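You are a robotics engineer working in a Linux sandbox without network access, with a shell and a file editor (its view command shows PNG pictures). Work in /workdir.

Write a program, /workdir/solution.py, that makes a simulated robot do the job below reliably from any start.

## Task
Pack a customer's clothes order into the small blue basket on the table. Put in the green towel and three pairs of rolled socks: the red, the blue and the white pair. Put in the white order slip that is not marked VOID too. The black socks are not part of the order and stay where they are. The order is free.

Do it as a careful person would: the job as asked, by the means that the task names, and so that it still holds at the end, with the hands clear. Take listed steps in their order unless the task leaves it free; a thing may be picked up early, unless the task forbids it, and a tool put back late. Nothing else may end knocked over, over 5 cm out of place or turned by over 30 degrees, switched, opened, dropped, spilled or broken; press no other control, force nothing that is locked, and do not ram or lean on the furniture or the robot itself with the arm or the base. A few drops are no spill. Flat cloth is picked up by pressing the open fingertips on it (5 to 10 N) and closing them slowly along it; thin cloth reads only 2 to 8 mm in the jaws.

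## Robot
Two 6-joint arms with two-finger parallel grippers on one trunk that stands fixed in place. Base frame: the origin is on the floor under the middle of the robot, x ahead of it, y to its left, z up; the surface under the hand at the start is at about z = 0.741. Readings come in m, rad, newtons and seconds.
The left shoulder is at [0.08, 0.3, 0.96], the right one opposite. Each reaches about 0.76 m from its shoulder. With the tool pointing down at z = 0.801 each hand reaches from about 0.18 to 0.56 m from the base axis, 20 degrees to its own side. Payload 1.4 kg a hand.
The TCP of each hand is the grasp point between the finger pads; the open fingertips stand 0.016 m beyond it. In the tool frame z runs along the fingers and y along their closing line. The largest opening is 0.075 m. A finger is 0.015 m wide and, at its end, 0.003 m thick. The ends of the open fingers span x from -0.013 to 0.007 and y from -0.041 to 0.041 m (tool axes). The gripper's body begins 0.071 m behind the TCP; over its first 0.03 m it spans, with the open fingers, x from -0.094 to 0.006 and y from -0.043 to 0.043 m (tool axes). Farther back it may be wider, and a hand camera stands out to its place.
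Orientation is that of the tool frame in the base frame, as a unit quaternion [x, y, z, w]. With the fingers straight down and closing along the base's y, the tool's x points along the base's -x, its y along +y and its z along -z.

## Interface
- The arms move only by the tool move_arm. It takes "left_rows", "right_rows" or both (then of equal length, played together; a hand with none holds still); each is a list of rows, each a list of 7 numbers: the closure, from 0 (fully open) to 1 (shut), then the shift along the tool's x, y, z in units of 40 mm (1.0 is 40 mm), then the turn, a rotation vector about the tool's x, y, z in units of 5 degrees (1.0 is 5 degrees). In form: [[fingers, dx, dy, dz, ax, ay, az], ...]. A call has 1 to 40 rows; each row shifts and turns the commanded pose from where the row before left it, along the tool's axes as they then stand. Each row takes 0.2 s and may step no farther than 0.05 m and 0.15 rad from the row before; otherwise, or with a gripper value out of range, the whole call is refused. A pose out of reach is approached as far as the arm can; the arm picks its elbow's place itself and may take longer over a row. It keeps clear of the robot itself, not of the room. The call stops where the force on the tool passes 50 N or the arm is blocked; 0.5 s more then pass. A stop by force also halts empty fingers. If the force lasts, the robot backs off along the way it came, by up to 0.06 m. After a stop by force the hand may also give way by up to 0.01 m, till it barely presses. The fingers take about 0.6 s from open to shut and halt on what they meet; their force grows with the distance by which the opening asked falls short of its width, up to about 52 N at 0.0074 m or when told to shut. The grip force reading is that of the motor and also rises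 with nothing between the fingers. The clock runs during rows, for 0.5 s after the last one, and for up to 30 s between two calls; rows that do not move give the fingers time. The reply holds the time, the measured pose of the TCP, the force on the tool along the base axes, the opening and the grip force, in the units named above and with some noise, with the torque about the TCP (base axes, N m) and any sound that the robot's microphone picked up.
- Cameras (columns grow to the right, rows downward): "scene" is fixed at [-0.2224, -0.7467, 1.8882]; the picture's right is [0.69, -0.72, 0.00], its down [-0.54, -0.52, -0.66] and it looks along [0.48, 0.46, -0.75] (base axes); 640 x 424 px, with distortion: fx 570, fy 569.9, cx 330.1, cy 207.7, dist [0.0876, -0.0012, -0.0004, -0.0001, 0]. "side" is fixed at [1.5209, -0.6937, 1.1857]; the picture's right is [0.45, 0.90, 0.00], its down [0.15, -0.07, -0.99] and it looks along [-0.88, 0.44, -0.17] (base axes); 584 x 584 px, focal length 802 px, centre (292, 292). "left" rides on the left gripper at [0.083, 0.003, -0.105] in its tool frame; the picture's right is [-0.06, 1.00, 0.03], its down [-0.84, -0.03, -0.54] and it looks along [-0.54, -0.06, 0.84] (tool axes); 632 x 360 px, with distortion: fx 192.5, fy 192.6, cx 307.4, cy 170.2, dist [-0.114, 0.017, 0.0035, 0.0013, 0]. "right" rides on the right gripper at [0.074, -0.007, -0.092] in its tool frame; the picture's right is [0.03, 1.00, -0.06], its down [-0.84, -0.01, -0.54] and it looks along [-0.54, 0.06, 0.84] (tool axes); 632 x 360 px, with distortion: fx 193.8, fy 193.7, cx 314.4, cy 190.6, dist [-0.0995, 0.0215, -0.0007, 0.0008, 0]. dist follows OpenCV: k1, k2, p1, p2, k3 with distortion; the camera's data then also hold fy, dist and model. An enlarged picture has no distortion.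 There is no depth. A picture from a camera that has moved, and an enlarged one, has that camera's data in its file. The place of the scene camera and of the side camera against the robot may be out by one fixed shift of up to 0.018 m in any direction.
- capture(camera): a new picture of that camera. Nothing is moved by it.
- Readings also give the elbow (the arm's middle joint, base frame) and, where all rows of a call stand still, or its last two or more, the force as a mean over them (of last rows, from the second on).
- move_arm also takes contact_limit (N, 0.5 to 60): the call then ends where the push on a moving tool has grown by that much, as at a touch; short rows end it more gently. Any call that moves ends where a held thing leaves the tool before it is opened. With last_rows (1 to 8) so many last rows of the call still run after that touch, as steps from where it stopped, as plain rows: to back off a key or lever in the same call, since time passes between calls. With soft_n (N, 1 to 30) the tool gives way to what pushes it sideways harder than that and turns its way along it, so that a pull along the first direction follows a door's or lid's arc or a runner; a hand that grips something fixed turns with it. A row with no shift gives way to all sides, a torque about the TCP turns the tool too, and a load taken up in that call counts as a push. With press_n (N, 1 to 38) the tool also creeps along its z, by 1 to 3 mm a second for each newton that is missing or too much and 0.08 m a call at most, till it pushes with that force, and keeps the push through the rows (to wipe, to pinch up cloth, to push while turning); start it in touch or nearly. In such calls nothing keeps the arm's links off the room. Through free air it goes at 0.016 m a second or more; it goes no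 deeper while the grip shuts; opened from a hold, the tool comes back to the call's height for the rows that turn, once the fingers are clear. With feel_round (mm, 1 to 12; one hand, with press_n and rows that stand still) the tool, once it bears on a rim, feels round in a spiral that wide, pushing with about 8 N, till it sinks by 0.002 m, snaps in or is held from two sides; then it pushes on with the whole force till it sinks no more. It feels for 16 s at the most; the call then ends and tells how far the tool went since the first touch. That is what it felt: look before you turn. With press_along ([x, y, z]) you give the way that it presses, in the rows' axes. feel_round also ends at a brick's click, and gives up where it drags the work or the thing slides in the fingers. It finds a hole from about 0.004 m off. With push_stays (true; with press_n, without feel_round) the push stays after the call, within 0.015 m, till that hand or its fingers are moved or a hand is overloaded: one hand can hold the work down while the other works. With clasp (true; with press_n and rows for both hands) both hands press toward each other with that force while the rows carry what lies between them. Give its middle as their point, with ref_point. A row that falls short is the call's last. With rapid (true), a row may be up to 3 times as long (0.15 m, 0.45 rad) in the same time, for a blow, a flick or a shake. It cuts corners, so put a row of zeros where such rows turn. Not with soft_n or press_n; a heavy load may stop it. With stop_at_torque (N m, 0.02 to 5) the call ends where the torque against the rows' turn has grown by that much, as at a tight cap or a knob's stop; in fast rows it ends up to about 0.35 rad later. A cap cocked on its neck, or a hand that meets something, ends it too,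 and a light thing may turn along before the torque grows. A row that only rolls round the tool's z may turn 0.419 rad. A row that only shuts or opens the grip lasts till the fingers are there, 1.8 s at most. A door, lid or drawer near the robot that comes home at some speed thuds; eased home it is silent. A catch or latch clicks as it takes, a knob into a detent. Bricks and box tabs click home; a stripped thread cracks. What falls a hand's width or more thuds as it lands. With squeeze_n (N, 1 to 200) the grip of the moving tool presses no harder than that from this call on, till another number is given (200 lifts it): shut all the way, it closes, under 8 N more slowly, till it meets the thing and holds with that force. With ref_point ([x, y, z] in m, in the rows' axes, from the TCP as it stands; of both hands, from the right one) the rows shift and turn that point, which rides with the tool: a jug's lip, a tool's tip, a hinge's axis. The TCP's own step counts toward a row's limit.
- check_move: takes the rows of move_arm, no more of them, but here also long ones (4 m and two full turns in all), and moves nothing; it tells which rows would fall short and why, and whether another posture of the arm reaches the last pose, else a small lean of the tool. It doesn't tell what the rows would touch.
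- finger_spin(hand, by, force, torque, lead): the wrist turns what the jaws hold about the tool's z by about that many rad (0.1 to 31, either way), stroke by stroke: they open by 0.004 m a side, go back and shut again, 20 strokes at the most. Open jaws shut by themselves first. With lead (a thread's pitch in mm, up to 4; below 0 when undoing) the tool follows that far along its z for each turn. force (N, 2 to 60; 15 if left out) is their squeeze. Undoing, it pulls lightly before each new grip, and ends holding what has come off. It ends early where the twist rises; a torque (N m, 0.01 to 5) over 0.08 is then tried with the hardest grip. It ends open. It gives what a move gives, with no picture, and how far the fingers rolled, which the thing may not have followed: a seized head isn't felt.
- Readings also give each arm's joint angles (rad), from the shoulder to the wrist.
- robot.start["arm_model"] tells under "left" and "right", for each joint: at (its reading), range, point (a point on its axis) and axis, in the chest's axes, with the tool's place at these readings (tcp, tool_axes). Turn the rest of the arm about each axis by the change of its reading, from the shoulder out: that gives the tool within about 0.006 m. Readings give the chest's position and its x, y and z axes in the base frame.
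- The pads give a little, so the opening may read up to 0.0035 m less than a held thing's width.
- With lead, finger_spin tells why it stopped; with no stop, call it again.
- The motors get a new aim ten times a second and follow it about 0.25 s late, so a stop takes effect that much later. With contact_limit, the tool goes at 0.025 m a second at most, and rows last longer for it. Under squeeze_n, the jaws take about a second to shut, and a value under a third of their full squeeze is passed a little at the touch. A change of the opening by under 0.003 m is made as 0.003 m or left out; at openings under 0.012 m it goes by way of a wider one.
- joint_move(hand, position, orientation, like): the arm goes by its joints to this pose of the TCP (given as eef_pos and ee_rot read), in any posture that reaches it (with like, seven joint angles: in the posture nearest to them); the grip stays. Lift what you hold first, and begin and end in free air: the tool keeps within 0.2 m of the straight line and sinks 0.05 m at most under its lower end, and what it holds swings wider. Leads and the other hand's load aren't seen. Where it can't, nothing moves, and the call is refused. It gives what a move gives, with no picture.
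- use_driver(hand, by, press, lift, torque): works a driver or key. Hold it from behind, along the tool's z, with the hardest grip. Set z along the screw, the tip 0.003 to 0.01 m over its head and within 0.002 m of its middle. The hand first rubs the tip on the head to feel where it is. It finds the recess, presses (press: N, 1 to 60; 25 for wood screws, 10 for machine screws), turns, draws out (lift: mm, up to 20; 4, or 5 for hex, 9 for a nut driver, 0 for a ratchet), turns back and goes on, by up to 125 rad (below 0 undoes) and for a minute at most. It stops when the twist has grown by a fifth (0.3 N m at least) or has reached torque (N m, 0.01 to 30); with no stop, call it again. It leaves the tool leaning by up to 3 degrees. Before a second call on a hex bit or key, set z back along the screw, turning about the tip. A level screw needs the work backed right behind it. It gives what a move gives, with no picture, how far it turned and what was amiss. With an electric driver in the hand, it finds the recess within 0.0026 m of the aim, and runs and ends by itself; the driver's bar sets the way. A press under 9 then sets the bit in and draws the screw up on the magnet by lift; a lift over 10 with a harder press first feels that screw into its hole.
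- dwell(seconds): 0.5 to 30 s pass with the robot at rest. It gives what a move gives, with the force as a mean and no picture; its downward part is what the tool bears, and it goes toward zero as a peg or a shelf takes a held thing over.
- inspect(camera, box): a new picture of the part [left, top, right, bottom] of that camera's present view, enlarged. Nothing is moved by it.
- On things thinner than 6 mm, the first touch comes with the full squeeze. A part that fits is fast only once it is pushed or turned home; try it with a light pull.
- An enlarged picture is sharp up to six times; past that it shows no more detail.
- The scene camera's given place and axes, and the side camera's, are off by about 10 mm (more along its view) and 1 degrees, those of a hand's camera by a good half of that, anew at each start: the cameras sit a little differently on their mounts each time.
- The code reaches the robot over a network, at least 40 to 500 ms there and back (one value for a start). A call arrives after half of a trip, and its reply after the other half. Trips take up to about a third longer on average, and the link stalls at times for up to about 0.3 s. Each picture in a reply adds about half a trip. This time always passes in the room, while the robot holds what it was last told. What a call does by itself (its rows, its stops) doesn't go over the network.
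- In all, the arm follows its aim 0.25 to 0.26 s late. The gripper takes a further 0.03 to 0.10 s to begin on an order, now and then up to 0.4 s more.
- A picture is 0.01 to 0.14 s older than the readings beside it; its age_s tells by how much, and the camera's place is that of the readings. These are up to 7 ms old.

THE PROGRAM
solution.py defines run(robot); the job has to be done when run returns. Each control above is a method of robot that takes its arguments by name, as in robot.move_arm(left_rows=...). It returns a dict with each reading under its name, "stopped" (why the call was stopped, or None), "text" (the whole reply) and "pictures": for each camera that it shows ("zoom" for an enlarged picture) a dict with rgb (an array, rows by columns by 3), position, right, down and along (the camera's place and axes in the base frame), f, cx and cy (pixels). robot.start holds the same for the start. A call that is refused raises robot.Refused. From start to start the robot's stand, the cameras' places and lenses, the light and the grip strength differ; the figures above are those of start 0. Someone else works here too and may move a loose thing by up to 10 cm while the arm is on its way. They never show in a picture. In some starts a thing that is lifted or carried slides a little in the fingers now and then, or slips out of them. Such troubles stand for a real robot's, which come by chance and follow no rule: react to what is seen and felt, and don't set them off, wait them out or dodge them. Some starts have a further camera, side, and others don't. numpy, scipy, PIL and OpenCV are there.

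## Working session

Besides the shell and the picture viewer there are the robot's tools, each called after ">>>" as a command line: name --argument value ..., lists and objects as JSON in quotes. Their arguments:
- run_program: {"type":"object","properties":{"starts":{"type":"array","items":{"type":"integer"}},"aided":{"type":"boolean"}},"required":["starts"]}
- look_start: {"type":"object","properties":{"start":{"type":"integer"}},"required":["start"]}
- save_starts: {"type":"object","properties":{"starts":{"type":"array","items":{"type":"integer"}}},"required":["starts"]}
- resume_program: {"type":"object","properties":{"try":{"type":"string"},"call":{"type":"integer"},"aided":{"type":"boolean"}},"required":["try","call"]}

Start 0 reads:
time_s: 0.0
left_eef_pos: [0.3962, 0.2976, 0.8933]
left_ee_rot: [0.005, 1.0, -0.004, -0.001]
left_ft_force: [0.7, 0.2, -0.1]
left_moment: [0.0, -0.02, -0.02]
left_gripper_width: 0.075
left_gripper_force: 0.1
left_joint angles: [0.005, 0.457, 0.0, 1.607, 1.079, 1.564, -0.005]
left_elbow: [0.197, 0.2988, 1.197]
right_eef_pos: [0.3811, -0.4088, 0.8875]
right_ee_rot: [-0.004, 1.0, -0.001, 0.001]
right_ft_force: [0.4, 0.3, 0.2]
right_moment: [-0.02, -0.02, -0.01]
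right_gripper_width: 0.075
right_gripper_force: 0.1
right_joint angles: [-0.288, 0.463, 0.0, 1.625, 1.054, 1.573, -0.297]
right_elbow: [0.192, -0.3391, 1.1959]
chest position: [-0.0, 0.0, 0.96]
chest axes: [[1.0, 0.0, 0.0], [0.0, 1.0, 0.0], [0.0, 0.0, 1.0]]
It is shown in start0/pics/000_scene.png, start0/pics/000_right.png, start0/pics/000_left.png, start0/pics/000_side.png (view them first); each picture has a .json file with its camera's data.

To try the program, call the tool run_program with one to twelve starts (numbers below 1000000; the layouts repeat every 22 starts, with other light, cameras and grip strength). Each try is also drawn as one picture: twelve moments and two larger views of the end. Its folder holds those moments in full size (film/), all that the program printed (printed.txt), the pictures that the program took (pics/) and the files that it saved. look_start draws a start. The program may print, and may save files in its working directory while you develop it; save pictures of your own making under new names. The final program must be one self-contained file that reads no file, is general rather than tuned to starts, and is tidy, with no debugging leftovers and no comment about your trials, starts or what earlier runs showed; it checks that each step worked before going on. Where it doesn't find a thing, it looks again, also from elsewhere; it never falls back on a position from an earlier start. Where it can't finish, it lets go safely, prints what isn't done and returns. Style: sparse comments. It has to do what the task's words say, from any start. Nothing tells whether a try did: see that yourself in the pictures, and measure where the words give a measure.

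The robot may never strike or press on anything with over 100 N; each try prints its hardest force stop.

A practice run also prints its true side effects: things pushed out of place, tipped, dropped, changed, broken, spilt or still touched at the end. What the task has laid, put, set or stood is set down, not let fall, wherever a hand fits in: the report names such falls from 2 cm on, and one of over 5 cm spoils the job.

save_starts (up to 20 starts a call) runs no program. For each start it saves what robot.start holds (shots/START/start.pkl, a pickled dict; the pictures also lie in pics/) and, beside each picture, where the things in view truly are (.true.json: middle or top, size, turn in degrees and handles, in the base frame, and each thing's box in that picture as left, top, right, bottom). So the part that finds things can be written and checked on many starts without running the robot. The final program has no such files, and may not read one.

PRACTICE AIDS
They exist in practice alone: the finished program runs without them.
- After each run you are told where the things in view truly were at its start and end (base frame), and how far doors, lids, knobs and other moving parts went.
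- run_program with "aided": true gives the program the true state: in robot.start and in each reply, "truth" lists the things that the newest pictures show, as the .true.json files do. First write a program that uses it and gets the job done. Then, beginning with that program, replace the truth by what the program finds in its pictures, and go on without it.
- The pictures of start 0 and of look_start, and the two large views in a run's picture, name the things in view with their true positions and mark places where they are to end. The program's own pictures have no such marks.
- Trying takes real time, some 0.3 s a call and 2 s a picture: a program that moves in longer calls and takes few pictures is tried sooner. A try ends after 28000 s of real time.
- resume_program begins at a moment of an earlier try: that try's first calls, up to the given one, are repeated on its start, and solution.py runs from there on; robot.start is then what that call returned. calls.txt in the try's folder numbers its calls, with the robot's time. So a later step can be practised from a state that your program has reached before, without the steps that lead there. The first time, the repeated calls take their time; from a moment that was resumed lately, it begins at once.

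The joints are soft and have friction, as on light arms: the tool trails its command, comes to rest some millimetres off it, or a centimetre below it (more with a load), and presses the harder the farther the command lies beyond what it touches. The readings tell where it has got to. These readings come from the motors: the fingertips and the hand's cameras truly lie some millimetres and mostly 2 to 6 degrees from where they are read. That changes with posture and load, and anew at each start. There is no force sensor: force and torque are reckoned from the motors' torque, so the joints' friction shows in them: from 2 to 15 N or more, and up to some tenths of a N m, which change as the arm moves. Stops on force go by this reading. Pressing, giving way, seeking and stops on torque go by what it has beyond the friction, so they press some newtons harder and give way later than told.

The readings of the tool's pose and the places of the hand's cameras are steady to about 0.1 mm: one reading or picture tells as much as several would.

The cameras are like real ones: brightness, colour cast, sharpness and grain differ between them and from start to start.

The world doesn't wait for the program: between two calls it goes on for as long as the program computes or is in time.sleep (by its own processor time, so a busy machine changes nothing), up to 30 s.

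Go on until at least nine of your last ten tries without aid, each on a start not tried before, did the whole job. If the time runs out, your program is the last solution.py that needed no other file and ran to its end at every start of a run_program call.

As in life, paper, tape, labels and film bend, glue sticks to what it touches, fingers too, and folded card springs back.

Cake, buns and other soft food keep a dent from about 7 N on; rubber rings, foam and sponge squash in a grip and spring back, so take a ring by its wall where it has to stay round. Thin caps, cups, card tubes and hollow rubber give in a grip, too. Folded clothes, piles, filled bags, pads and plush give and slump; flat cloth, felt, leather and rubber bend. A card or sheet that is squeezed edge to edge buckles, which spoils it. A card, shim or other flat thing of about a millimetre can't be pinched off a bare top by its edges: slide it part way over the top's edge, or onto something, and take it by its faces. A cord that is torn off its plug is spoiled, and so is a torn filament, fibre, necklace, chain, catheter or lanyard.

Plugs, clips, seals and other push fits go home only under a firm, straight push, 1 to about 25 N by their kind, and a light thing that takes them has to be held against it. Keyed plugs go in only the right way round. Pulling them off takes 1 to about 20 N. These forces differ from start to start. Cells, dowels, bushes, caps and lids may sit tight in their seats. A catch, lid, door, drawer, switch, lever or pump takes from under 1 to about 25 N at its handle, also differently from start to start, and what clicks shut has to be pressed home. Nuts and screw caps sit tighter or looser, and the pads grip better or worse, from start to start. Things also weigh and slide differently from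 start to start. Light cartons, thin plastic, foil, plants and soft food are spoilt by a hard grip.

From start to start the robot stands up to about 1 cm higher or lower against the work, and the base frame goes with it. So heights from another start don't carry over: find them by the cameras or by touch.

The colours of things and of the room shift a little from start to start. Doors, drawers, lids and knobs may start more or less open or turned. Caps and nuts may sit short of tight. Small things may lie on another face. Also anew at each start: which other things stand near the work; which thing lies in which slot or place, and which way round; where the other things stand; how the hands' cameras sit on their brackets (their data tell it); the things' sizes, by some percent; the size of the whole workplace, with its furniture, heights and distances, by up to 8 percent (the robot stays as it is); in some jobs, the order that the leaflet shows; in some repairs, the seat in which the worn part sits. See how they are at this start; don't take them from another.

```bash
cd /workdir; ls -laR . | head -50; cat start0/pics/*.json; nproc; free -g; python3 -c "import cv2,scipy,numpy;print(cv2.__version__,scipy.__version__,numpy.__version__)"; pip list 2>/dev/null
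```

```text
.:
total 16
drwxr-xr-x  4 agent agent 4096 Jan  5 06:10 .
drwxr-xr-x 22 root  root  4096 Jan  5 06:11 ..
drwxr-xr-x  2 agent agent 4096 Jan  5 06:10 pics
drwxr-xr-x  3 agent agent 4096 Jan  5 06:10 start0

./pics:
total 8
drwxr-xr-x 2 agent agent 4096 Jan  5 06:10 .
drwxr-xr-x 4 agent agent 4096 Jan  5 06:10 ..

./start0:
total 12
drwxr-xr-x 3 agent agent 4096 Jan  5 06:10 .
drwxr-xr-x 4 agent agent 4096 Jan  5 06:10 ..
drwxr-xr-x 2 agent agent 4096 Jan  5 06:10 pics

./start0/pics:
total 1588
drwxr-xr-x 2 agent agent   4096 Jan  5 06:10 .
drwxr-xr-x 3 agent agent   4096 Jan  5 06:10 ..
-rw-r--r-- 1 agent agent    273 Jan  1  1970 000_left.json
-rw-r--r-- 1 agent agent 314805 Jan  1  1970 000_left.png
-rw-r--r-- 1 agent agent    278 Jan  1  1970 000_right.json
-rw-r--r-- 1 agent agent 305368 Jan  1  1970 000_right.png
-rw-r--r-- 1 agent agent    280 Jan  1  1970 000_scene.json
-rw-r--r-- 1 agent agent 447064 Jan  1  1970 000_scene.png
-rw-r--r-- 1 agent agent    197 Jan  1  1970 000_side.json
-rw-r--r-- 1 agent agent 524714 Jan  1  1970 000_side.png
{"position": [0.3133, 0.3028, 0.9976], "right": [0.0677, 0.9968, -0.0409], "down": [0.841, -0.035, 0.5399], "along": [0.5368, -0.071, -0.8407], "f": 192.5, "cx": 307.4, "cy": 170.2, "fy": 192.6, "dist": [-0.114, 0.017, 0.0035, 0.0013, 0], "model": "radial", "age_s": 0.038}{"position": [0.3077, -0.4158, 0.9793], "right": [-0.0347, 0.9978, 0.056], "down": [0.8416, -0.0011, 0.5403], "along": [0.5391, 0.0659, -0.8397], "f": 193.8, "cx": 314.4, "cy": 190.6, "fy": 193.7, "dist": [-0.0995, 0.0215, -0.0007, 0.0008, 0], "model": "radial", "age_s": 0.038}{"position": [-0.2224, -0.7467, 1.8882], "right": [0.6949, -0.7191, 0.0], "down": [-0.5385, -0.5204, -0.6626], "along": [0.4765, 0.4605, -0.7489], "f": 570.0, "cx": 330.1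, "cy": 207.7, "fy": 569.9, "dist": [0.0876, -0.0012, -0.0004, -0.0001, 0], "model": "radial", "age_s": 0.091}{"position": [1.5209, -0.6937, 1.1857], "right": [0.4454, 0.8953, 0.0], "down": [0.1489, -0.0741, -0.9861], "along": [-0.8829, 0.4392, -0.1663], "f": 802.3, "cx": 292.0, "cy": 292.0, "age_s": 0.06}2
               total        used        free      shared  buff/cache   available
Mem:               3           0           3           0           0           3
Swap:              0           0           0
4.12.0 1.16.1 2.3.5
```

View /workdir/start0/pics/000_scene.png

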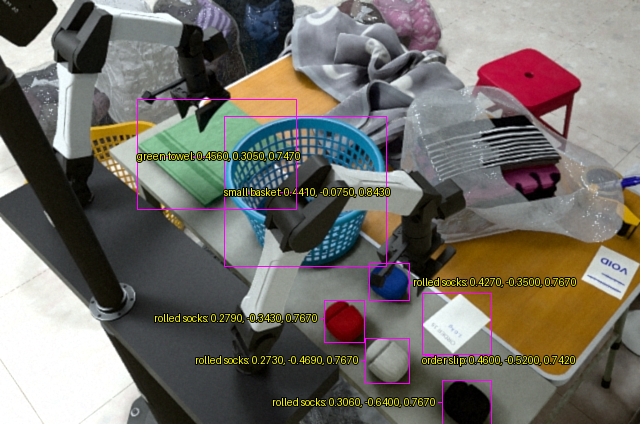

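View /workdir/start0/pics/000_right.png

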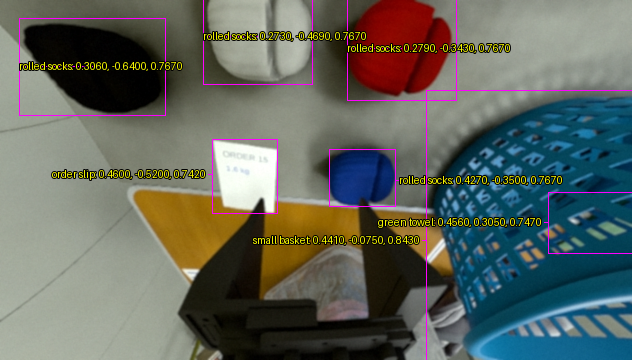

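View /workdir/start0/pics/000_left.png

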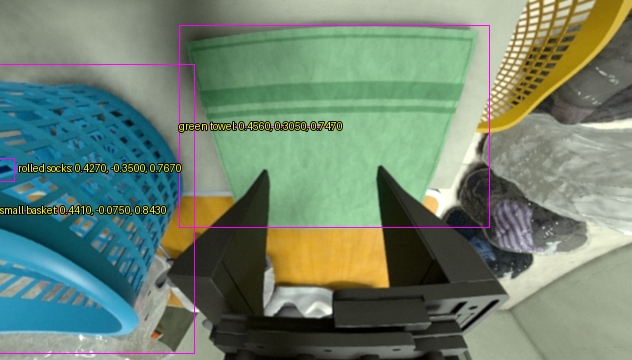

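View /workdir/start0/pics/000_side.png

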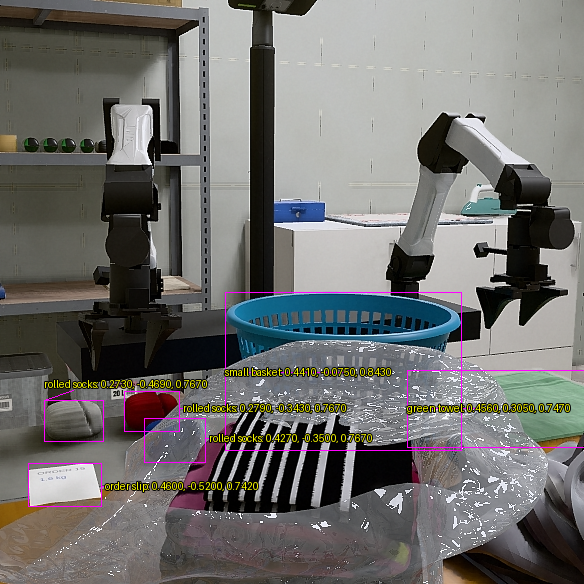

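>>> save_starts --starts '[0,1,2,3,4,5,6,7,8,9,10,11,12,13,14,15,16,17,18,19]'

```text
shots/0: start.pkl, pics/000_scene.true.json, pics/000_right.true.json, pics/000_left.true.json, pics/000_side.true.json
shots/1: start.pkl, pics/000_scene.true.json, pics/000_right.true.json, pics/000_left.true.json, pics/000_side.true.json
shots/2: start.pkl, pics/000_scene.true.json, pics/000_right.true.json, pics/000_left.true.json, pics/000_side.true.json
shots/3: start.pkl, pics/000_scene.true.json, pics/000_right.true.json, pics/000_left.true.json, pics/000_side.true.json
shots/4: start.pkl, pics/000_scene.true.json, pics/000_right.true.json, pics/000_left.true.json, pics/000_side.true.json
shots/5: start.pkl, pics/000_scene.true.json, pics/000_right.true.json, pics/000_left.true.json, pics/000_side.true.json
shots/6: start.pkl, pics/000_scene.true.json, pics/000_right.true.json, pics/000_left.true.json, pics/000_side.true.json
shots/7: start.pkl, pics/000_scene.true.json, pics/000_right.true.json, pics/000_left.true.json, pics/000_side.true.json
shots/8: start.pkl, pics/000_scene.true.json, pics/000_right.true.json, pics/000_left.true.json, pics/000_side.true.json
shots/9: start.pkl, pics/000_scene.true.json, pics/000_right.true.json, pics/000_left.true.json, pics/000_side.true.json
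shots/10: start.pkl, pics/000_scene.true.json, pics/000_right.true.json, pics/000_left.true.json, pics/000_side.true.json
shots/11: start.pkl, pics/000_scene.true.json, pics/000_right.true.json, pics/000_left.true.json, pics/000_side.true.json
shots/12: start.pkl, pics/000_scene.true.json, pics/000_right.true.json, pics/000_left.true.json, pics/000_side.true.json
shots/13: start.pkl, pics/000_scene.true.json, pics/000_right.true.json, pics/000_left.true.json, pics/000_side.true.json
shots/14: start.pkl, pics/000_scene.true.json, pics/000_right.true.json, pics/000_left.true.json, pics/000_side.true.json
shots/15: start.pkl, pics/000_scene.true.json, pics/000_right.true.json, pics/000_left.true.json, pics/000_side.true.json
shots/16: start.pkl, pics/000_scene.true.json, pics/000_right.true.json, pics/000_left.true.json, pics/000_side.true.json
shots/17: start.pkl, pics/000_scene.true.json, pics/000_right.true.json, pics/000_left.true.json, pics/000_side.true.json
shots/18: start.pkl, pics/000_scene.true.json, pics/000_right.true.json, pics/000_left.true.json, pics/000_side.true.json
shots/19: start.pkl, pics/000_scene.true.json, pics/000_right.true.json, pics/000_left.true.json, pics/000_side.true.json
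```

>>> save_starts --starts '[20,21,22,23,24,25,26,27,28,29,30,31,32,33,34,35,36,37,38,39]'

```text
shots/20: start.pkl, pics/000_scene.true.json, pics/000_right.true.json, pics/000_left.true.json, pics/000_side.true.json
shots/21: start.pkl, pics/000_scene.true.json, pics/000_right.true.json, pics/000_left.true.json, pics/000_side.true.json
shots/22: start.pkl, pics/000_scene.true.json, pics/000_right.true.json, pics/000_left.true.json, pics/000_side.true.json
shots/23: start.pkl, pics/000_scene.true.json, pics/000_right.true.json, pics/000_left.true.json, pics/000_side.true.json
shots/24: start.pkl, pics/000_scene.true.json, pics/000_right.true.json, pics/000_left.true.json, pics/000_side.true.json
shots/25: start.pkl, pics/000_scene.true.json, pics/000_right.true.json, pics/000_left.true.json, pics/000_side.true.json
shots/26: start.pkl, pics/000_scene.true.json, pics/000_right.true.json, pics/000_left.true.json, pics/000_side.true.json
shots/27: start.pkl, pics/000_scene.true.json, pics/000_right.true.json, pics/000_left.true.json, pics/000_side.true.json
shots/28: start.pkl, pics/000_scene.true.json, pics/000_right.true.json, pics/000_left.true.json, pics/000_side.true.json
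shots/29: start.pkl, pics/000_scene.true.json, pics/000_right.true.json, pics/000_left.true.json, pics/000_side.true.json
shots/30: start.pkl, pics/000_scene.true.json, pics/000_right.true.json, pics/000_left.true.json, pics/000_side.true.json
shots/31: start.pkl, pics/000_scene.true.json, pics/000_right.true.json, pics/000_left.true.json, pics/000_side.true.json
shots/32: start.pkl, pics/000_scene.true.json, pics/000_right.true.json, pics/000_left.true.json, pics/000_side.true.json
shots/33: start.pkl, pics/000_scene.true.json, pics/000_right.true.json, pics/000_left.true.json, pics/000_side.true.json
shots/34: start.pkl, pics/000_scene.true.json, pics/000_right.true.json, pics/000_left.true.json, pics/000_side.true.json
shots/35: start.pkl, pics/000_scene.true.json, pics/000_right.true.json, pics/000_left.true.json, pics/000_side.true.json
shots/36: start.pkl, pics/000_scene.true.json, pics/000_right.true.json, pics/000_left.true.json, pics/000_side.true.json
shots/37: start.pkl, pics/000_scene.true.json, pics/000_right.true.json, pics/000_left.true.json, pics/000_side.true.json
shots/38: start.pkl, pics/000_scene.true.json, pics/000_right.true.json, pics/000_left.true.json, pics/000_side.true.json
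shots/39: start.pkl, pics/000_scene.true.json, pics/000_right.true.json, pics/000_left.true.json, pics/000_side.true.json
```

```bash
cd /workdir; ls shots/0 shots/0/pics; cat shots/0/pics/000_scene.true.json; echo; cat shots/1/pics/000_scene.true.json; python3 -c "
import pickle
d=pickle.load(open('shots/0/start.pkl','rb'))
for k,v in d.items():
    if k=='pictures':
        for c,p in v.items(): print(c,{a:(b if a!='rgb' else (b.shape,b.dtype)) for a,b in p.items()})
    else: print(k,v)
for i in range(40):
    d=pickle.load(open(f'shots/{i}/start.pkl','rb'))
    print(i,list(d['pictures']),d['pictures']['scene']['position'],d['pictures']['scene']['along'],d['pictures']['scene']['f'],d['left_eef_pos'],d['right_eef_pos'])
"
```

```text
shots/0:
pics
start.pkl

shots/0/pics:
000_left.json
000_left.png
000_left.true.json
000_right.json
000_right.png
000_right.true.json
000_scene.json
000_scene.png
000_scene.true.json
000_side.json
000_side.png
000_side.true.json
{"time_s": 0.0, "things": [{"name": "order slip", "centre": [0.46, -0.52, 0.742], "corners": [[0.392, -0.557, 0.741], [0.518, -0.572, 0.741], [0.528, -0.483, 0.741], [0.403, -0.468, 0.741]], "top_z": 0.742, "own_corners": [[0.518, -0.572, 0.741], [0.528, -0.483, 0.741], [0.403, -0.468, 0.741], [0.392, -0.557, 0.741]], "lies_open": 1.0, "box": [422, 293, 491, 354]}, {"name": "small basket", "centre": [0.441, -0.075, 0.843], "size": [0.371, 0.365, 0.205], "yaw": 87.0, "tilt": 0, "foot_top_z": [0.741, 0.946], "box": [224, 116, 386, 266]}, {"name": "green towel", "centre": [0.456, 0.305, 0.747], "corners": [[0.31, 0.471, 0.744], [0.294, 0.154, 0.744], [0.61, 0.138, 0.745], [0.626, 0.454, 0.745]], "top_z": 0.751, "own_corners": [[0.294, 0.154, 0.744], [0.31, 0.471, 0.744], [0.311, 0.471, 0.75], [0.294, 0.154, 0.75]],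 "lies_open": 0.53, "box": [137, 99, 296, 209]}, {"name": "rolled socks", "centre": [0.279, -0.343, 0.767], "corners": [[0.248, -0.371, 0.784], [0.301, -0.378, 0.751], [0.311, -0.314, 0.751], [0.256, -0.306, 0.751]], "top_z": 0.795, "box": [324, 300, 364, 342]}, {"name": "rolled socks", "centre": [0.427, -0.35, 0.767], "corners": [[0.398, -0.319, 0.751], [0.401, -0.384, 0.784], [0.455, -0.381, 0.751], [0.452, -0.316, 0.751]], "top_z": 0.795, "box": [369, 263, 409, 300]}, {"name": "rolled socks", "centre": [0.273, -0.469, 0.767], "corners": [[0.246, -0.436, 0.751], [0.244, -0.501, 0.784], [0.299, -0.502, 0.751], [0.301, -0.437, 0.751]], "top_z": 0.795, "box": [365, 338, 409, 383]}, {"name": "rolled socks", "centre": [0.306, -0.64, 0.767], "corners": [[0.277, -0.608, 0.751], [0.28, -0.673, 0.784], [0.335, -0.671, 0.751], [0.332, -0.606, 0.751]], "top_z": 0.795, "box": [442, 380, 491, 427]}]}
{"time_s": 0.0, "things": [{"name": "order slip", "centre": [0.43, -0.493, 0.657], "corners": [[0.367, -0.523, 0.656], [0.48, -0.542, 0.656], [0.493, -0.462, 0.656], [0.381, -0.443, 0.656]], "top_z": 0.658, "own_corners": [[0.48, -0.542, 0.656], [0.493, -0.462, 0.656], [0.381, -0.443, 0.656], [0.367, -0.523, 0.656]], "lies_open": 1.0, "box": [76, 348, 151, 408]}, {"name": "small basket", "centre": [0.432, -0.092, 0.75], "size": [0.339, 0.334, 0.187], "yaw": 84.0, "tilt": 0, "foot_top_z": [0.656, 0.843], "box": [250, 198, 474, 404]}, {"name": "green towel", "centre": [0.462, 0.249, 0.661], "corners": [[0.338, 0.404, 0.659], [0.31, 0.121, 0.659], [0.593, 0.093, 0.66], [0.621, 0.376, 0.66]], "top_z": 0.665, "own_corners": [[0.31, 0.121, 0.659], [0.338, 0.404, 0.659], [0.339, 0.404, 0.664], [0.31, 0.121, 0.665]], "lies_open": 0.53, "box": [454, 266, 674, 411]}, {"name": "rolled socks", "centre":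 [0.275, -0.325, 0.68], "corners": [[0.246, -0.35, 0.695], [0.294, -0.358, 0.665], [0.305, -0.301, 0.665], [0.256, -0.292, 0.665]], "top_z": 0.704, "box": [197, 267, 242, 304]}, {"name": "rolled socks", "centre": [0.408, -0.339, 0.68], "corners": [[0.383, -0.309, 0.665], [0.383, -0.368, 0.695], [0.432, -0.368, 0.665], [0.432, -0.309, 0.665]], "top_z": 0.704, "box": [187, 319, 237, 363]}, {"name": "rolled socks", "centre": [0.264, -0.439, 0.68], "corners": [[0.241, -0.408, 0.665], [0.237, -0.466, 0.695], [0.286, -0.47, 0.665], [0.291, -0.411, 0.665]], "top_z": 0.704, "box": [133, 271, 181, 308]}]}stopped None
text time_s: 0.0
left_eef_pos: [0.3962, 0.2976, 0.8933]
left_ee_rot: [0.005, 1.0, -0.004, -0.001]
left_ft_force: [0.7, 0.2, -0.1]
left_moment: [0.0, -0.02, -0.02]
left_gripper_width: 0.075
left_gripper_force: 0.1
left_joint angles: [0.005, 0.457, 0.0, 1.607, 1.079, 1.564, -0.005]
left_elbow: [0.197, 0.2988, 1.197]
right_eef_pos: [0.3811, -0.4088, 0.8875]
right_ee_rot: [-0.004, 1.0, -0.001, 0.001]
right_ft_force: [0.4, 0.3, 0.2]
right_moment: [-0.02, -0.02, -0.01]
right_gripper_width: 0.075
right_gripper_force: 0.1
right_joint angles: [-0.288, 0.463, 0.0, 1.625, 1.054, 1.573, -0.297]
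right_elbow: [0.192, -0.3391, 1.1959]
chest position: [-0.0, 0.0, 0.96]
chest axes: [[1.0, 0.0, 0.0], [0.0, 1.0, 0.0], [0.0, 0.0, 1.0]]
time_s 0.0
left_eef_pos [0.3962, 0.2976, 0.8933]
left_ee_rot [0.005, 1.0, -0.004, -0.001]
left_ft_force [0.7, 0.2, -0.1]
left_moment [0.0, -0.02, -0.02]
left_gripper_width 0.075
left_gripper_force 0.1
left_joint angles [0.005, 0.457, 0.0, 1.607, 1.079, 1.564, -0.005]
left_elbow [0.197, 0.2988, 1.197]
right_eef_pos [0.3811, -0.4088, 0.8875]
right_ee_rot [-0.004, 1.0, -0.001, 0.001]
right_ft_force [0.4, 0.3, 0.2]
right_moment [-0.02, -0.02, -0.01]
right_gripper_width 0.075
right_gripper_force 0.1
right_joint angles [-0.288, 0.463, 0.0, 1.625, 1.054, 1.573, -0.297]
right_elbow [0.192, -0.3391, 1.1959]
chest position [-0.0, 0.0, 0.96]
chest axes [[1.0, 0.0, 0.0], [0.0, 1.0, 0.0], [0.0, 0.0, 1.0]]
scene {'position': array([-0.2224, -0.7467,  1.8882]), 'right': array([ 0.6949, -0.7191,  0.    ]), 'down': array([-0.5385, -0.5204, -0.6626]), 'along': array([ 0.4765,  0.4605, -0.7489]), 'f': 570.0, 'cx': 330.1, 'cy': 207.7, 'fy': 569.9, 'dist': array([ 0.0876, -0.0012, -0.0004, -0.0001,  0.    ]), 'model': 'radial', 'age_s': 0.091, 'rgb': ((424, 640, 3), dtype('uint8'))}
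right {'position': array([ 0.3077, -0.4158,  0.9793]), 'right': array([-0.0347,  0.9978,  0.056 ]), 'down': array([ 0.8416, -0.0011,  0.5403]), 'along': array([ 0.5391,  0.0659, -0.8397]), 'f': 193.8, 'cx': 314.4, 'cy': 190.6, 'fy': 193.7, 'dist': array([-0.0995,  0.0215, -0.0007,  0.0008,  0.    ]), 'model': 'radial', 'age_s': 0.038, 'rgb': ((360, 632, 3), dtype('uint8'))}
left {'position': array([0.3133, 0.3028, 0.9976]), 'right': array([ 0.0677,  0.9968, -0.0409]), 'down': array([ 0.841 , -0.035 ,  0.5399]), 'along': array([ 0.5368, -0.071 , -0.8407]), 'f': 192.5, 'cx': 307.4, 'cy': 170.2, 'fy': 192.6, 'dist': array([-0.114 ,  0.017 ,  0.0035,  0.0013,  0.    ]), 'model': 'radial', 'age_s': 0.038, 'rgb': ((360, 632, 3), dtype('uint8'))}
side {'position': array([ 1.5209, -0.6937,  1.1857]), 'right': array([0.4454, 0.8953, 0.    ]), 'down': array([ 0.1489, -0.0741, -0.9861]), 'along': array([-0.8829,  0.4392, -0.1663]), 'f': 802.3, 'cx': 292.0, 'cy': 292.0, 'age_s': 0.06, 'rgb': ((584, 584, 3), dtype('uint8'))}
arm_model {'left': {'at': [0.00471, 0.4571, 0.0, 1.6078, 1.07931, 1.56416, -0.00524], 'range': [[-2.58309, 3.01942], [-1.53589, 2.05949], [0.0, 0.0], [0.03491, 3.05433], [-1.53589, 1.53589], [0.03491, 3.10669], [-2.05949, 2.05949]], 'point': [[0.06, 0.3, -0.0409], [0.08, 0.2999, 0.0], [0.08, 0.2999, 0.0], [0.1965, 0.2993, 0.2369], [0.4407, 0.2982, 0.1735], [0.48, 0.298, 0.0994], [0.4404, 0.298, 0.0642]], 'axis': [[0.0, 0.0, -1.0], [0.0048, 1.0, 0.0], [0.0, 0.0, 0.0], [0.0048, 1.0, 0.0], [0.0048, 1.0, 0.0], [1.0, -0.0048, -0.0025], [0.0026, 0.0067, 1.0]], 'slides': [False, False, False, False, False, False, False], 'tcp': [0.3961, 0.2975, -0.0666], 'tool_axes': [[-0.9999, 0.0101, 0.0025], [0.01, 0.9999, -0.0067], [-0.0026, -0.0067, -1.0]]}, 'right': {'at': [-0.28728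, 0.46181, 0.0, 1.6242, 1.05366, 1.57219, -0.29618], 'range': [[-2.58309, 3.01942], [-1.53589, 2.05949], [0.0, 0.0], [0.03491, 3.05433], [-1.53589, 1.53589], [0.03491, 3.10669], [-2.05949, 2.05949]], 'point': [[0.06, -0.3, -0.0409], [0.0792, -0.3056, 0.0], [0.0792, -0.3056, 0.0], [0.192, -0.339, 0.2363], [0.4248, -0.4078, 0.1678], [0.4628, -0.419, 0.0939], [0.425, -0.4079, 0.0585]], 'axis': [[0.0, 0.0, 1.0], [0.2834, 0.959, 0.0], [0.0, 0.0, 0.0], [0.2834, 0.959, 0.0], [0.2834, 0.959, 0.0], [-0.959, 0.2834, -0.002], [0.0015, -0.0019, -1.0]], 'slides': [False, False, False, False, False, False, False], 'tcp': [0.3812, -0.4086, -0.0725], 'tool_axes': [[-1.0, -0.0089, -0.0015], [-0.0089, 1.0, -0.0019], [0.0015, -0.0019, -1.0]]}}
0 ['scene', 'right', 'left', 'side'] [-0.2224 -0.7467  1.8882] [ 0.4765  0.4605 -0.7489] 570.0 [0.3962, 0.2976, 0.8933] [0.3811, -0.4088, 0.8875]
1 ['scene', 'right', 'left', 'side'] [ 1.1019 -0.2408  1.4423] [-0.8052  0.1309 -0.5784] 575.7 [0.3066, 0.2999, 1.0331] [0.2729, -0.19, 1.033]
2 ['scene', 'right', 'left', 'side'] [1.0655 0.4412 1.9035] [-0.5011 -0.307  -0.8091] 564.4 [0.3958, 0.2988, 0.8861] [0.398, -0.3008, 0.8849]
3 ['scene', 'right', 'left', 'side'] [ 0.9731 -0.1274  1.6185] [-0.6513  0.0469 -0.7574] 546.4 [0.3978, 0.3007, 0.8854] [0.3966, -0.298, 0.8845]
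4 ['scene', 'right', 'left', 'side'] [ 1.1113 -0.4597  1.3658] [-0.7671  0.3939 -0.5063] 484.6 [0.3976, 0.2972, 0.885] [0.3996, -0.3029, 0.8847]
5 ['scene', 'right', 'left', 'side'] [ 0.6121 -0.601   1.5875] [-0.1511  0.5033 -0.8508] 445.8 [0.3059, 0.2995, 1.0277] [0.251, -0.1102, 1.0287]
6 ['scene', 'right', 'left', 'side'] [ 1.45   -0.0057  1.7383] [-0.8213 -0.03   -0.5697] 575.7 [0.3988, 0.3031, 0.8853] [0.3981, -0.3032, 0.8844]
7 ['scene', 'right', 'left', 'side'] [ 1.2205 -0.3914  1.4361] [-0.8124  0.2782 -0.5125] 497.3 [0.3942, 0.2972, 0.8911] [0.3064, -0.3022, 0.8843]
8 ['scene', 'right', 'left', 'side'] [1.173  0.1222 1.4822] [-0.8657 -0.0694 -0.4957] 570.0 [0.3789, 0.4084, 0.886] [0.398, -0.3007, 0.8844]
9 ['scene', 'right', 'left', 'side'] [ 0.6991 -0.7085  2.0418] [-0.2085  0.4757 -0.8546] 565.7 [0.3967, 0.2976, 0.8864] [0.3975, -0.3007, 0.8854]
10 ['scene', 'right', 'left', 'side'] [ 0.588  -0.6614  1.5787] [-0.1441  0.5213 -0.8411] 406.8 [0.2672, 0.0582, 1.0075] [0.3226, -0.2248, 1.0086]
11 ['scene', 'right', 'left', 'side'] [ 1.1151 -0.7733  1.7886] [-0.5115  0.4742 -0.7166] 575.7 [0.3947, 0.2996, 0.8867] [0.3977, -0.3031, 0.8842]
12 ['scene', 'right', 'left', 'side'] [-0.2954 -0.734   1.8435] [ 0.5484  0.454  -0.7023] 558.8 [0.3977, 0.2993, 0.8863] [0.3784, -0.4091, 0.8852]
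13 ['scene', 'right', 'left', 'side'] [ 0.9058 -0.3942  1.6129] [-0.5024  0.2861 -0.8159] 465.8 [0.2671, 0.0577, 1.0225] [0.275, -0.1894, 1.0229]
14 ['scene', 'right', 'left', 'side'] [ 1.1056 -0.2124  1.4908] [-0.7744  0.1876 -0.6043] 544.8 [0.3973, 0.3031, 0.8856] [0.3974, -0.3016, 0.8846]
15 ['scene', 'right', 'left', 'side'] [ 1.7907 -0.4063  1.9451] [-0.804   0.2322 -0.5474] 587.3 [0.3981, 0.2994, 0.8845] [0.3963, -0.3005, 0.884]
16 ['scene', 'right', 'left', 'side'] [1.0656 0.1662 1.5441] [-0.7322 -0.1682 -0.66  ] 575.7 [0.3989, 0.2975, 0.8946] [0.3938, -0.3008, 0.8838]
17 ['scene', 'right', 'left', 'side'] [-0.2968 -0.591   1.7903] [ 0.5614  0.3802 -0.735 ] 564.4 [0.3986, 0.298, 0.8851] [0.3968, -0.2992, 0.884]
18 ['scene', 'right', 'left', 'side'] [ 1.1621 -0.1072  1.3838] [-0.8559  0.0397 -0.5157] 581.5 [0.3961, 0.2975, 0.8848] [0.3967, -0.2991, 0.8841]
19 ['scene', 'right', 'left', 'side'] [ 1.2015 -0.0683  1.4026] [-0.8407 -0.0064 -0.5415] 570.0 [0.3163, 0.2999, 1.0322] [0.2799, -0.1794, 1.033]
20 ['scene', 'right', 'left', 'side'] [1.1805 0.0663 1.3817] [-0.8739 -0.1017 -0.4753] 558.8 [0.3976, 0.2992, 0.8856] [0.3979, -0.3031, 0.8844]
21 ['scene', 'right', 'left', 'side'] [-0.1504 -0.4604  1.5388] [ 0.6358  0.4273 -0.6428] 437.3 [0.3993, 0.3006, 0.8863] [0.3941, -0.3029, 0.8849]
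22 ['scene', 'right', 'left', 'side'] [ 1.1732 -0.2426  1.503 ] [-0.8343  0.1327 -0.5352] 570.0 [0.3957, 0.2999, 0.8937] [0.3815, -0.4094, 0.8903]
23 ['scene', 'right', 'left', 'side'] [ 1.0859 -0.0743  1.4814] [-0.793   0.0041 -0.6092] 558.8 [0.3068, 0.3007, 1.033] [0.2768, -0.1846, 1.033]
24 ['scene', 'right', 'left', 'side'] [ 1.4521 -0.1026  1.5878] [-0.8319  0.1225 -0.5412] 575.7 [0.3959, 0.2989, 0.8858] [0.3979, -0.3009, 0.8849]
25 ['scene', 'right', 'left', 'side'] [ 1.1045 -0.2541  1.462 ] [-0.7736  0.1757 -0.6088] 526.4 [0.3982, 0.2986, 0.8852] [0.3962, -0.3029, 0.8842]
26 ['scene', 'right', 'left', 'side'] [ 0.8032 -0.5647  1.5873] [-0.443   0.4857 -0.7535] 411.7 [0.3979, 0.303, 0.8852] [0.3995, -0.3009, 0.8848]
27 ['scene', 'right', 'left', 'side'] [ 1.1251 -0.3627  1.4128] [-0.7422  0.3092 -0.5946] 497.4 [0.3061, 0.3019, 1.0275] [0.301, -0.142, 1.028]
28 ['scene', 'right', 'left', 'side'] [1.5041 0.0245 1.654 ] [-0.8606 -0.0533 -0.5065] 570.0 [0.3986, 0.3028, 0.8831] [0.398, -0.3022, 0.8843]
29 ['scene', 'right', 'left', 'side'] [ 1.2676 -0.1629  1.4473] [-0.8699  0.0516 -0.4906] 558.8 [0.3936, 0.3031, 0.8899] [0.306, -0.3024, 0.8843]
30 ['scene', 'right', 'left', 'side'] [1.1748 0.0308 1.4835] [-0.8713  0.02   -0.4903] 564.4 [0.3793, 0.4068, 0.8856] [0.3979, -0.3028, 0.8843]
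31 ['scene', 'right', 'left', 'side'] [ 0.6038 -0.5883  1.7099] [-0.1905  0.5266 -0.8285] 391.8 [0.3968, 0.3011, 0.8849] [0.397, -0.2972, 0.8841]
32 ['scene', 'right', 'left', 'side'] [ 1.3777 -0.6499  1.5157] [-0.7408  0.4029 -0.5375] 570.0 [0.272, 0.0217, 1.0084] [0.276, -0.1832, 1.0051]
33 ['scene', 'right', 'left', 'side'] [ 1.1126 -0.5668  1.3975] [-0.7013  0.4359 -0.5641] 463.8 [0.3946, 0.3034, 0.8866] [0.3976, -0.3033, 0.8845]
34 ['scene', 'right', 'left', 'side'] [-0.1707 -0.7048  1.9569] [ 0.4371  0.4289 -0.7906] 558.8 [0.3973, 0.2994, 0.8862] [0.3785, -0.4096, 0.8851]
35 ['scene', 'right', 'left', 'side'] [ 0.9651 -0.6276  1.4235] [-0.5626  0.5078 -0.6525] 412.4 [0.264, 0.0626, 1.0238] [0.2832, -0.1752, 1.0227]
36 ['scene', 'right', 'left', 'side'] [-0.0496 -0.435   1.5779] [ 0.5078  0.4073 -0.7591] 464.8 [0.3974, 0.2996, 0.8857] [0.3979, -0.2992, 0.8843]
37 ['scene', 'right', 'left', 'side'] [ 1.499  -0.1555  1.7333] [-0.8339  0.1105 -0.5407] 558.8 [0.3988, 0.297, 0.8862] [0.3973, -0.3007, 0.8853]
38 ['scene', 'right', 'left', 'side'] [1.1527 0.1262 1.4498] [-0.8227 -0.124  -0.5547] 564.4 [0.3987, 0.3011, 0.8948] [0.3936, -0.3008, 0.8837]
39 ['scene', 'right', 'left', 'side'] [ 0.8543 -0.439   1.6094] [-0.5094  0.358  -0.7825] 427.9 [0.3981, 0.3008, 0.8843] [0.3965, -0.303, 0.884]
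```

```bash
cd /workdir; mkdir -p v; cat > mont.py <<'E'
import cv2,numpy as np,sys
def mont(ims,cols,out,scale=1,labels=None):
    ims=[cv2.imread(i) if isinstance(i,str) else i for i in ims]
    h=max(i.shape[0] for i in ims);w=max(i.shape[1] for i in ims)
    rows=(len(ims)+cols-1)//cols
    M=np.zeros((rows*h,cols*w,3),np.uint8)
    for k,i in enumerate(ims):
        r,c=divmod(k,cols);M[r*h:r*h+i.shape[0],c*w:c*w+i.shape[1]]=i
        if labels: cv2.putText(M,str(labels[k]),(c*w+5,r*h+22),0,0.7,(0,255,255),2)
    if scale!=1: M=cv2.resize(M,None,fx=scale,fy=scale,interpolation=cv2.INTER_AREA)
    cv2.imwrite(out,M)
if __name__=='__main__':
    import os
    mont(sys.argv[4:],int(sys.argv[2]),sys.argv[1],float(sys.argv[3]),[os.path.basename(f)[:-4] for f in sys.argv[4:]])
E
python3 -c "
from mont import *
for k in range(3):
    r=range(k*9,min(22,k*9+9))
    mont([f'shots/{i}/pics/000_scene.png' for i in r],3,f'v/s{k}.png',1,list(r))
"
```

```text
(no output)
```

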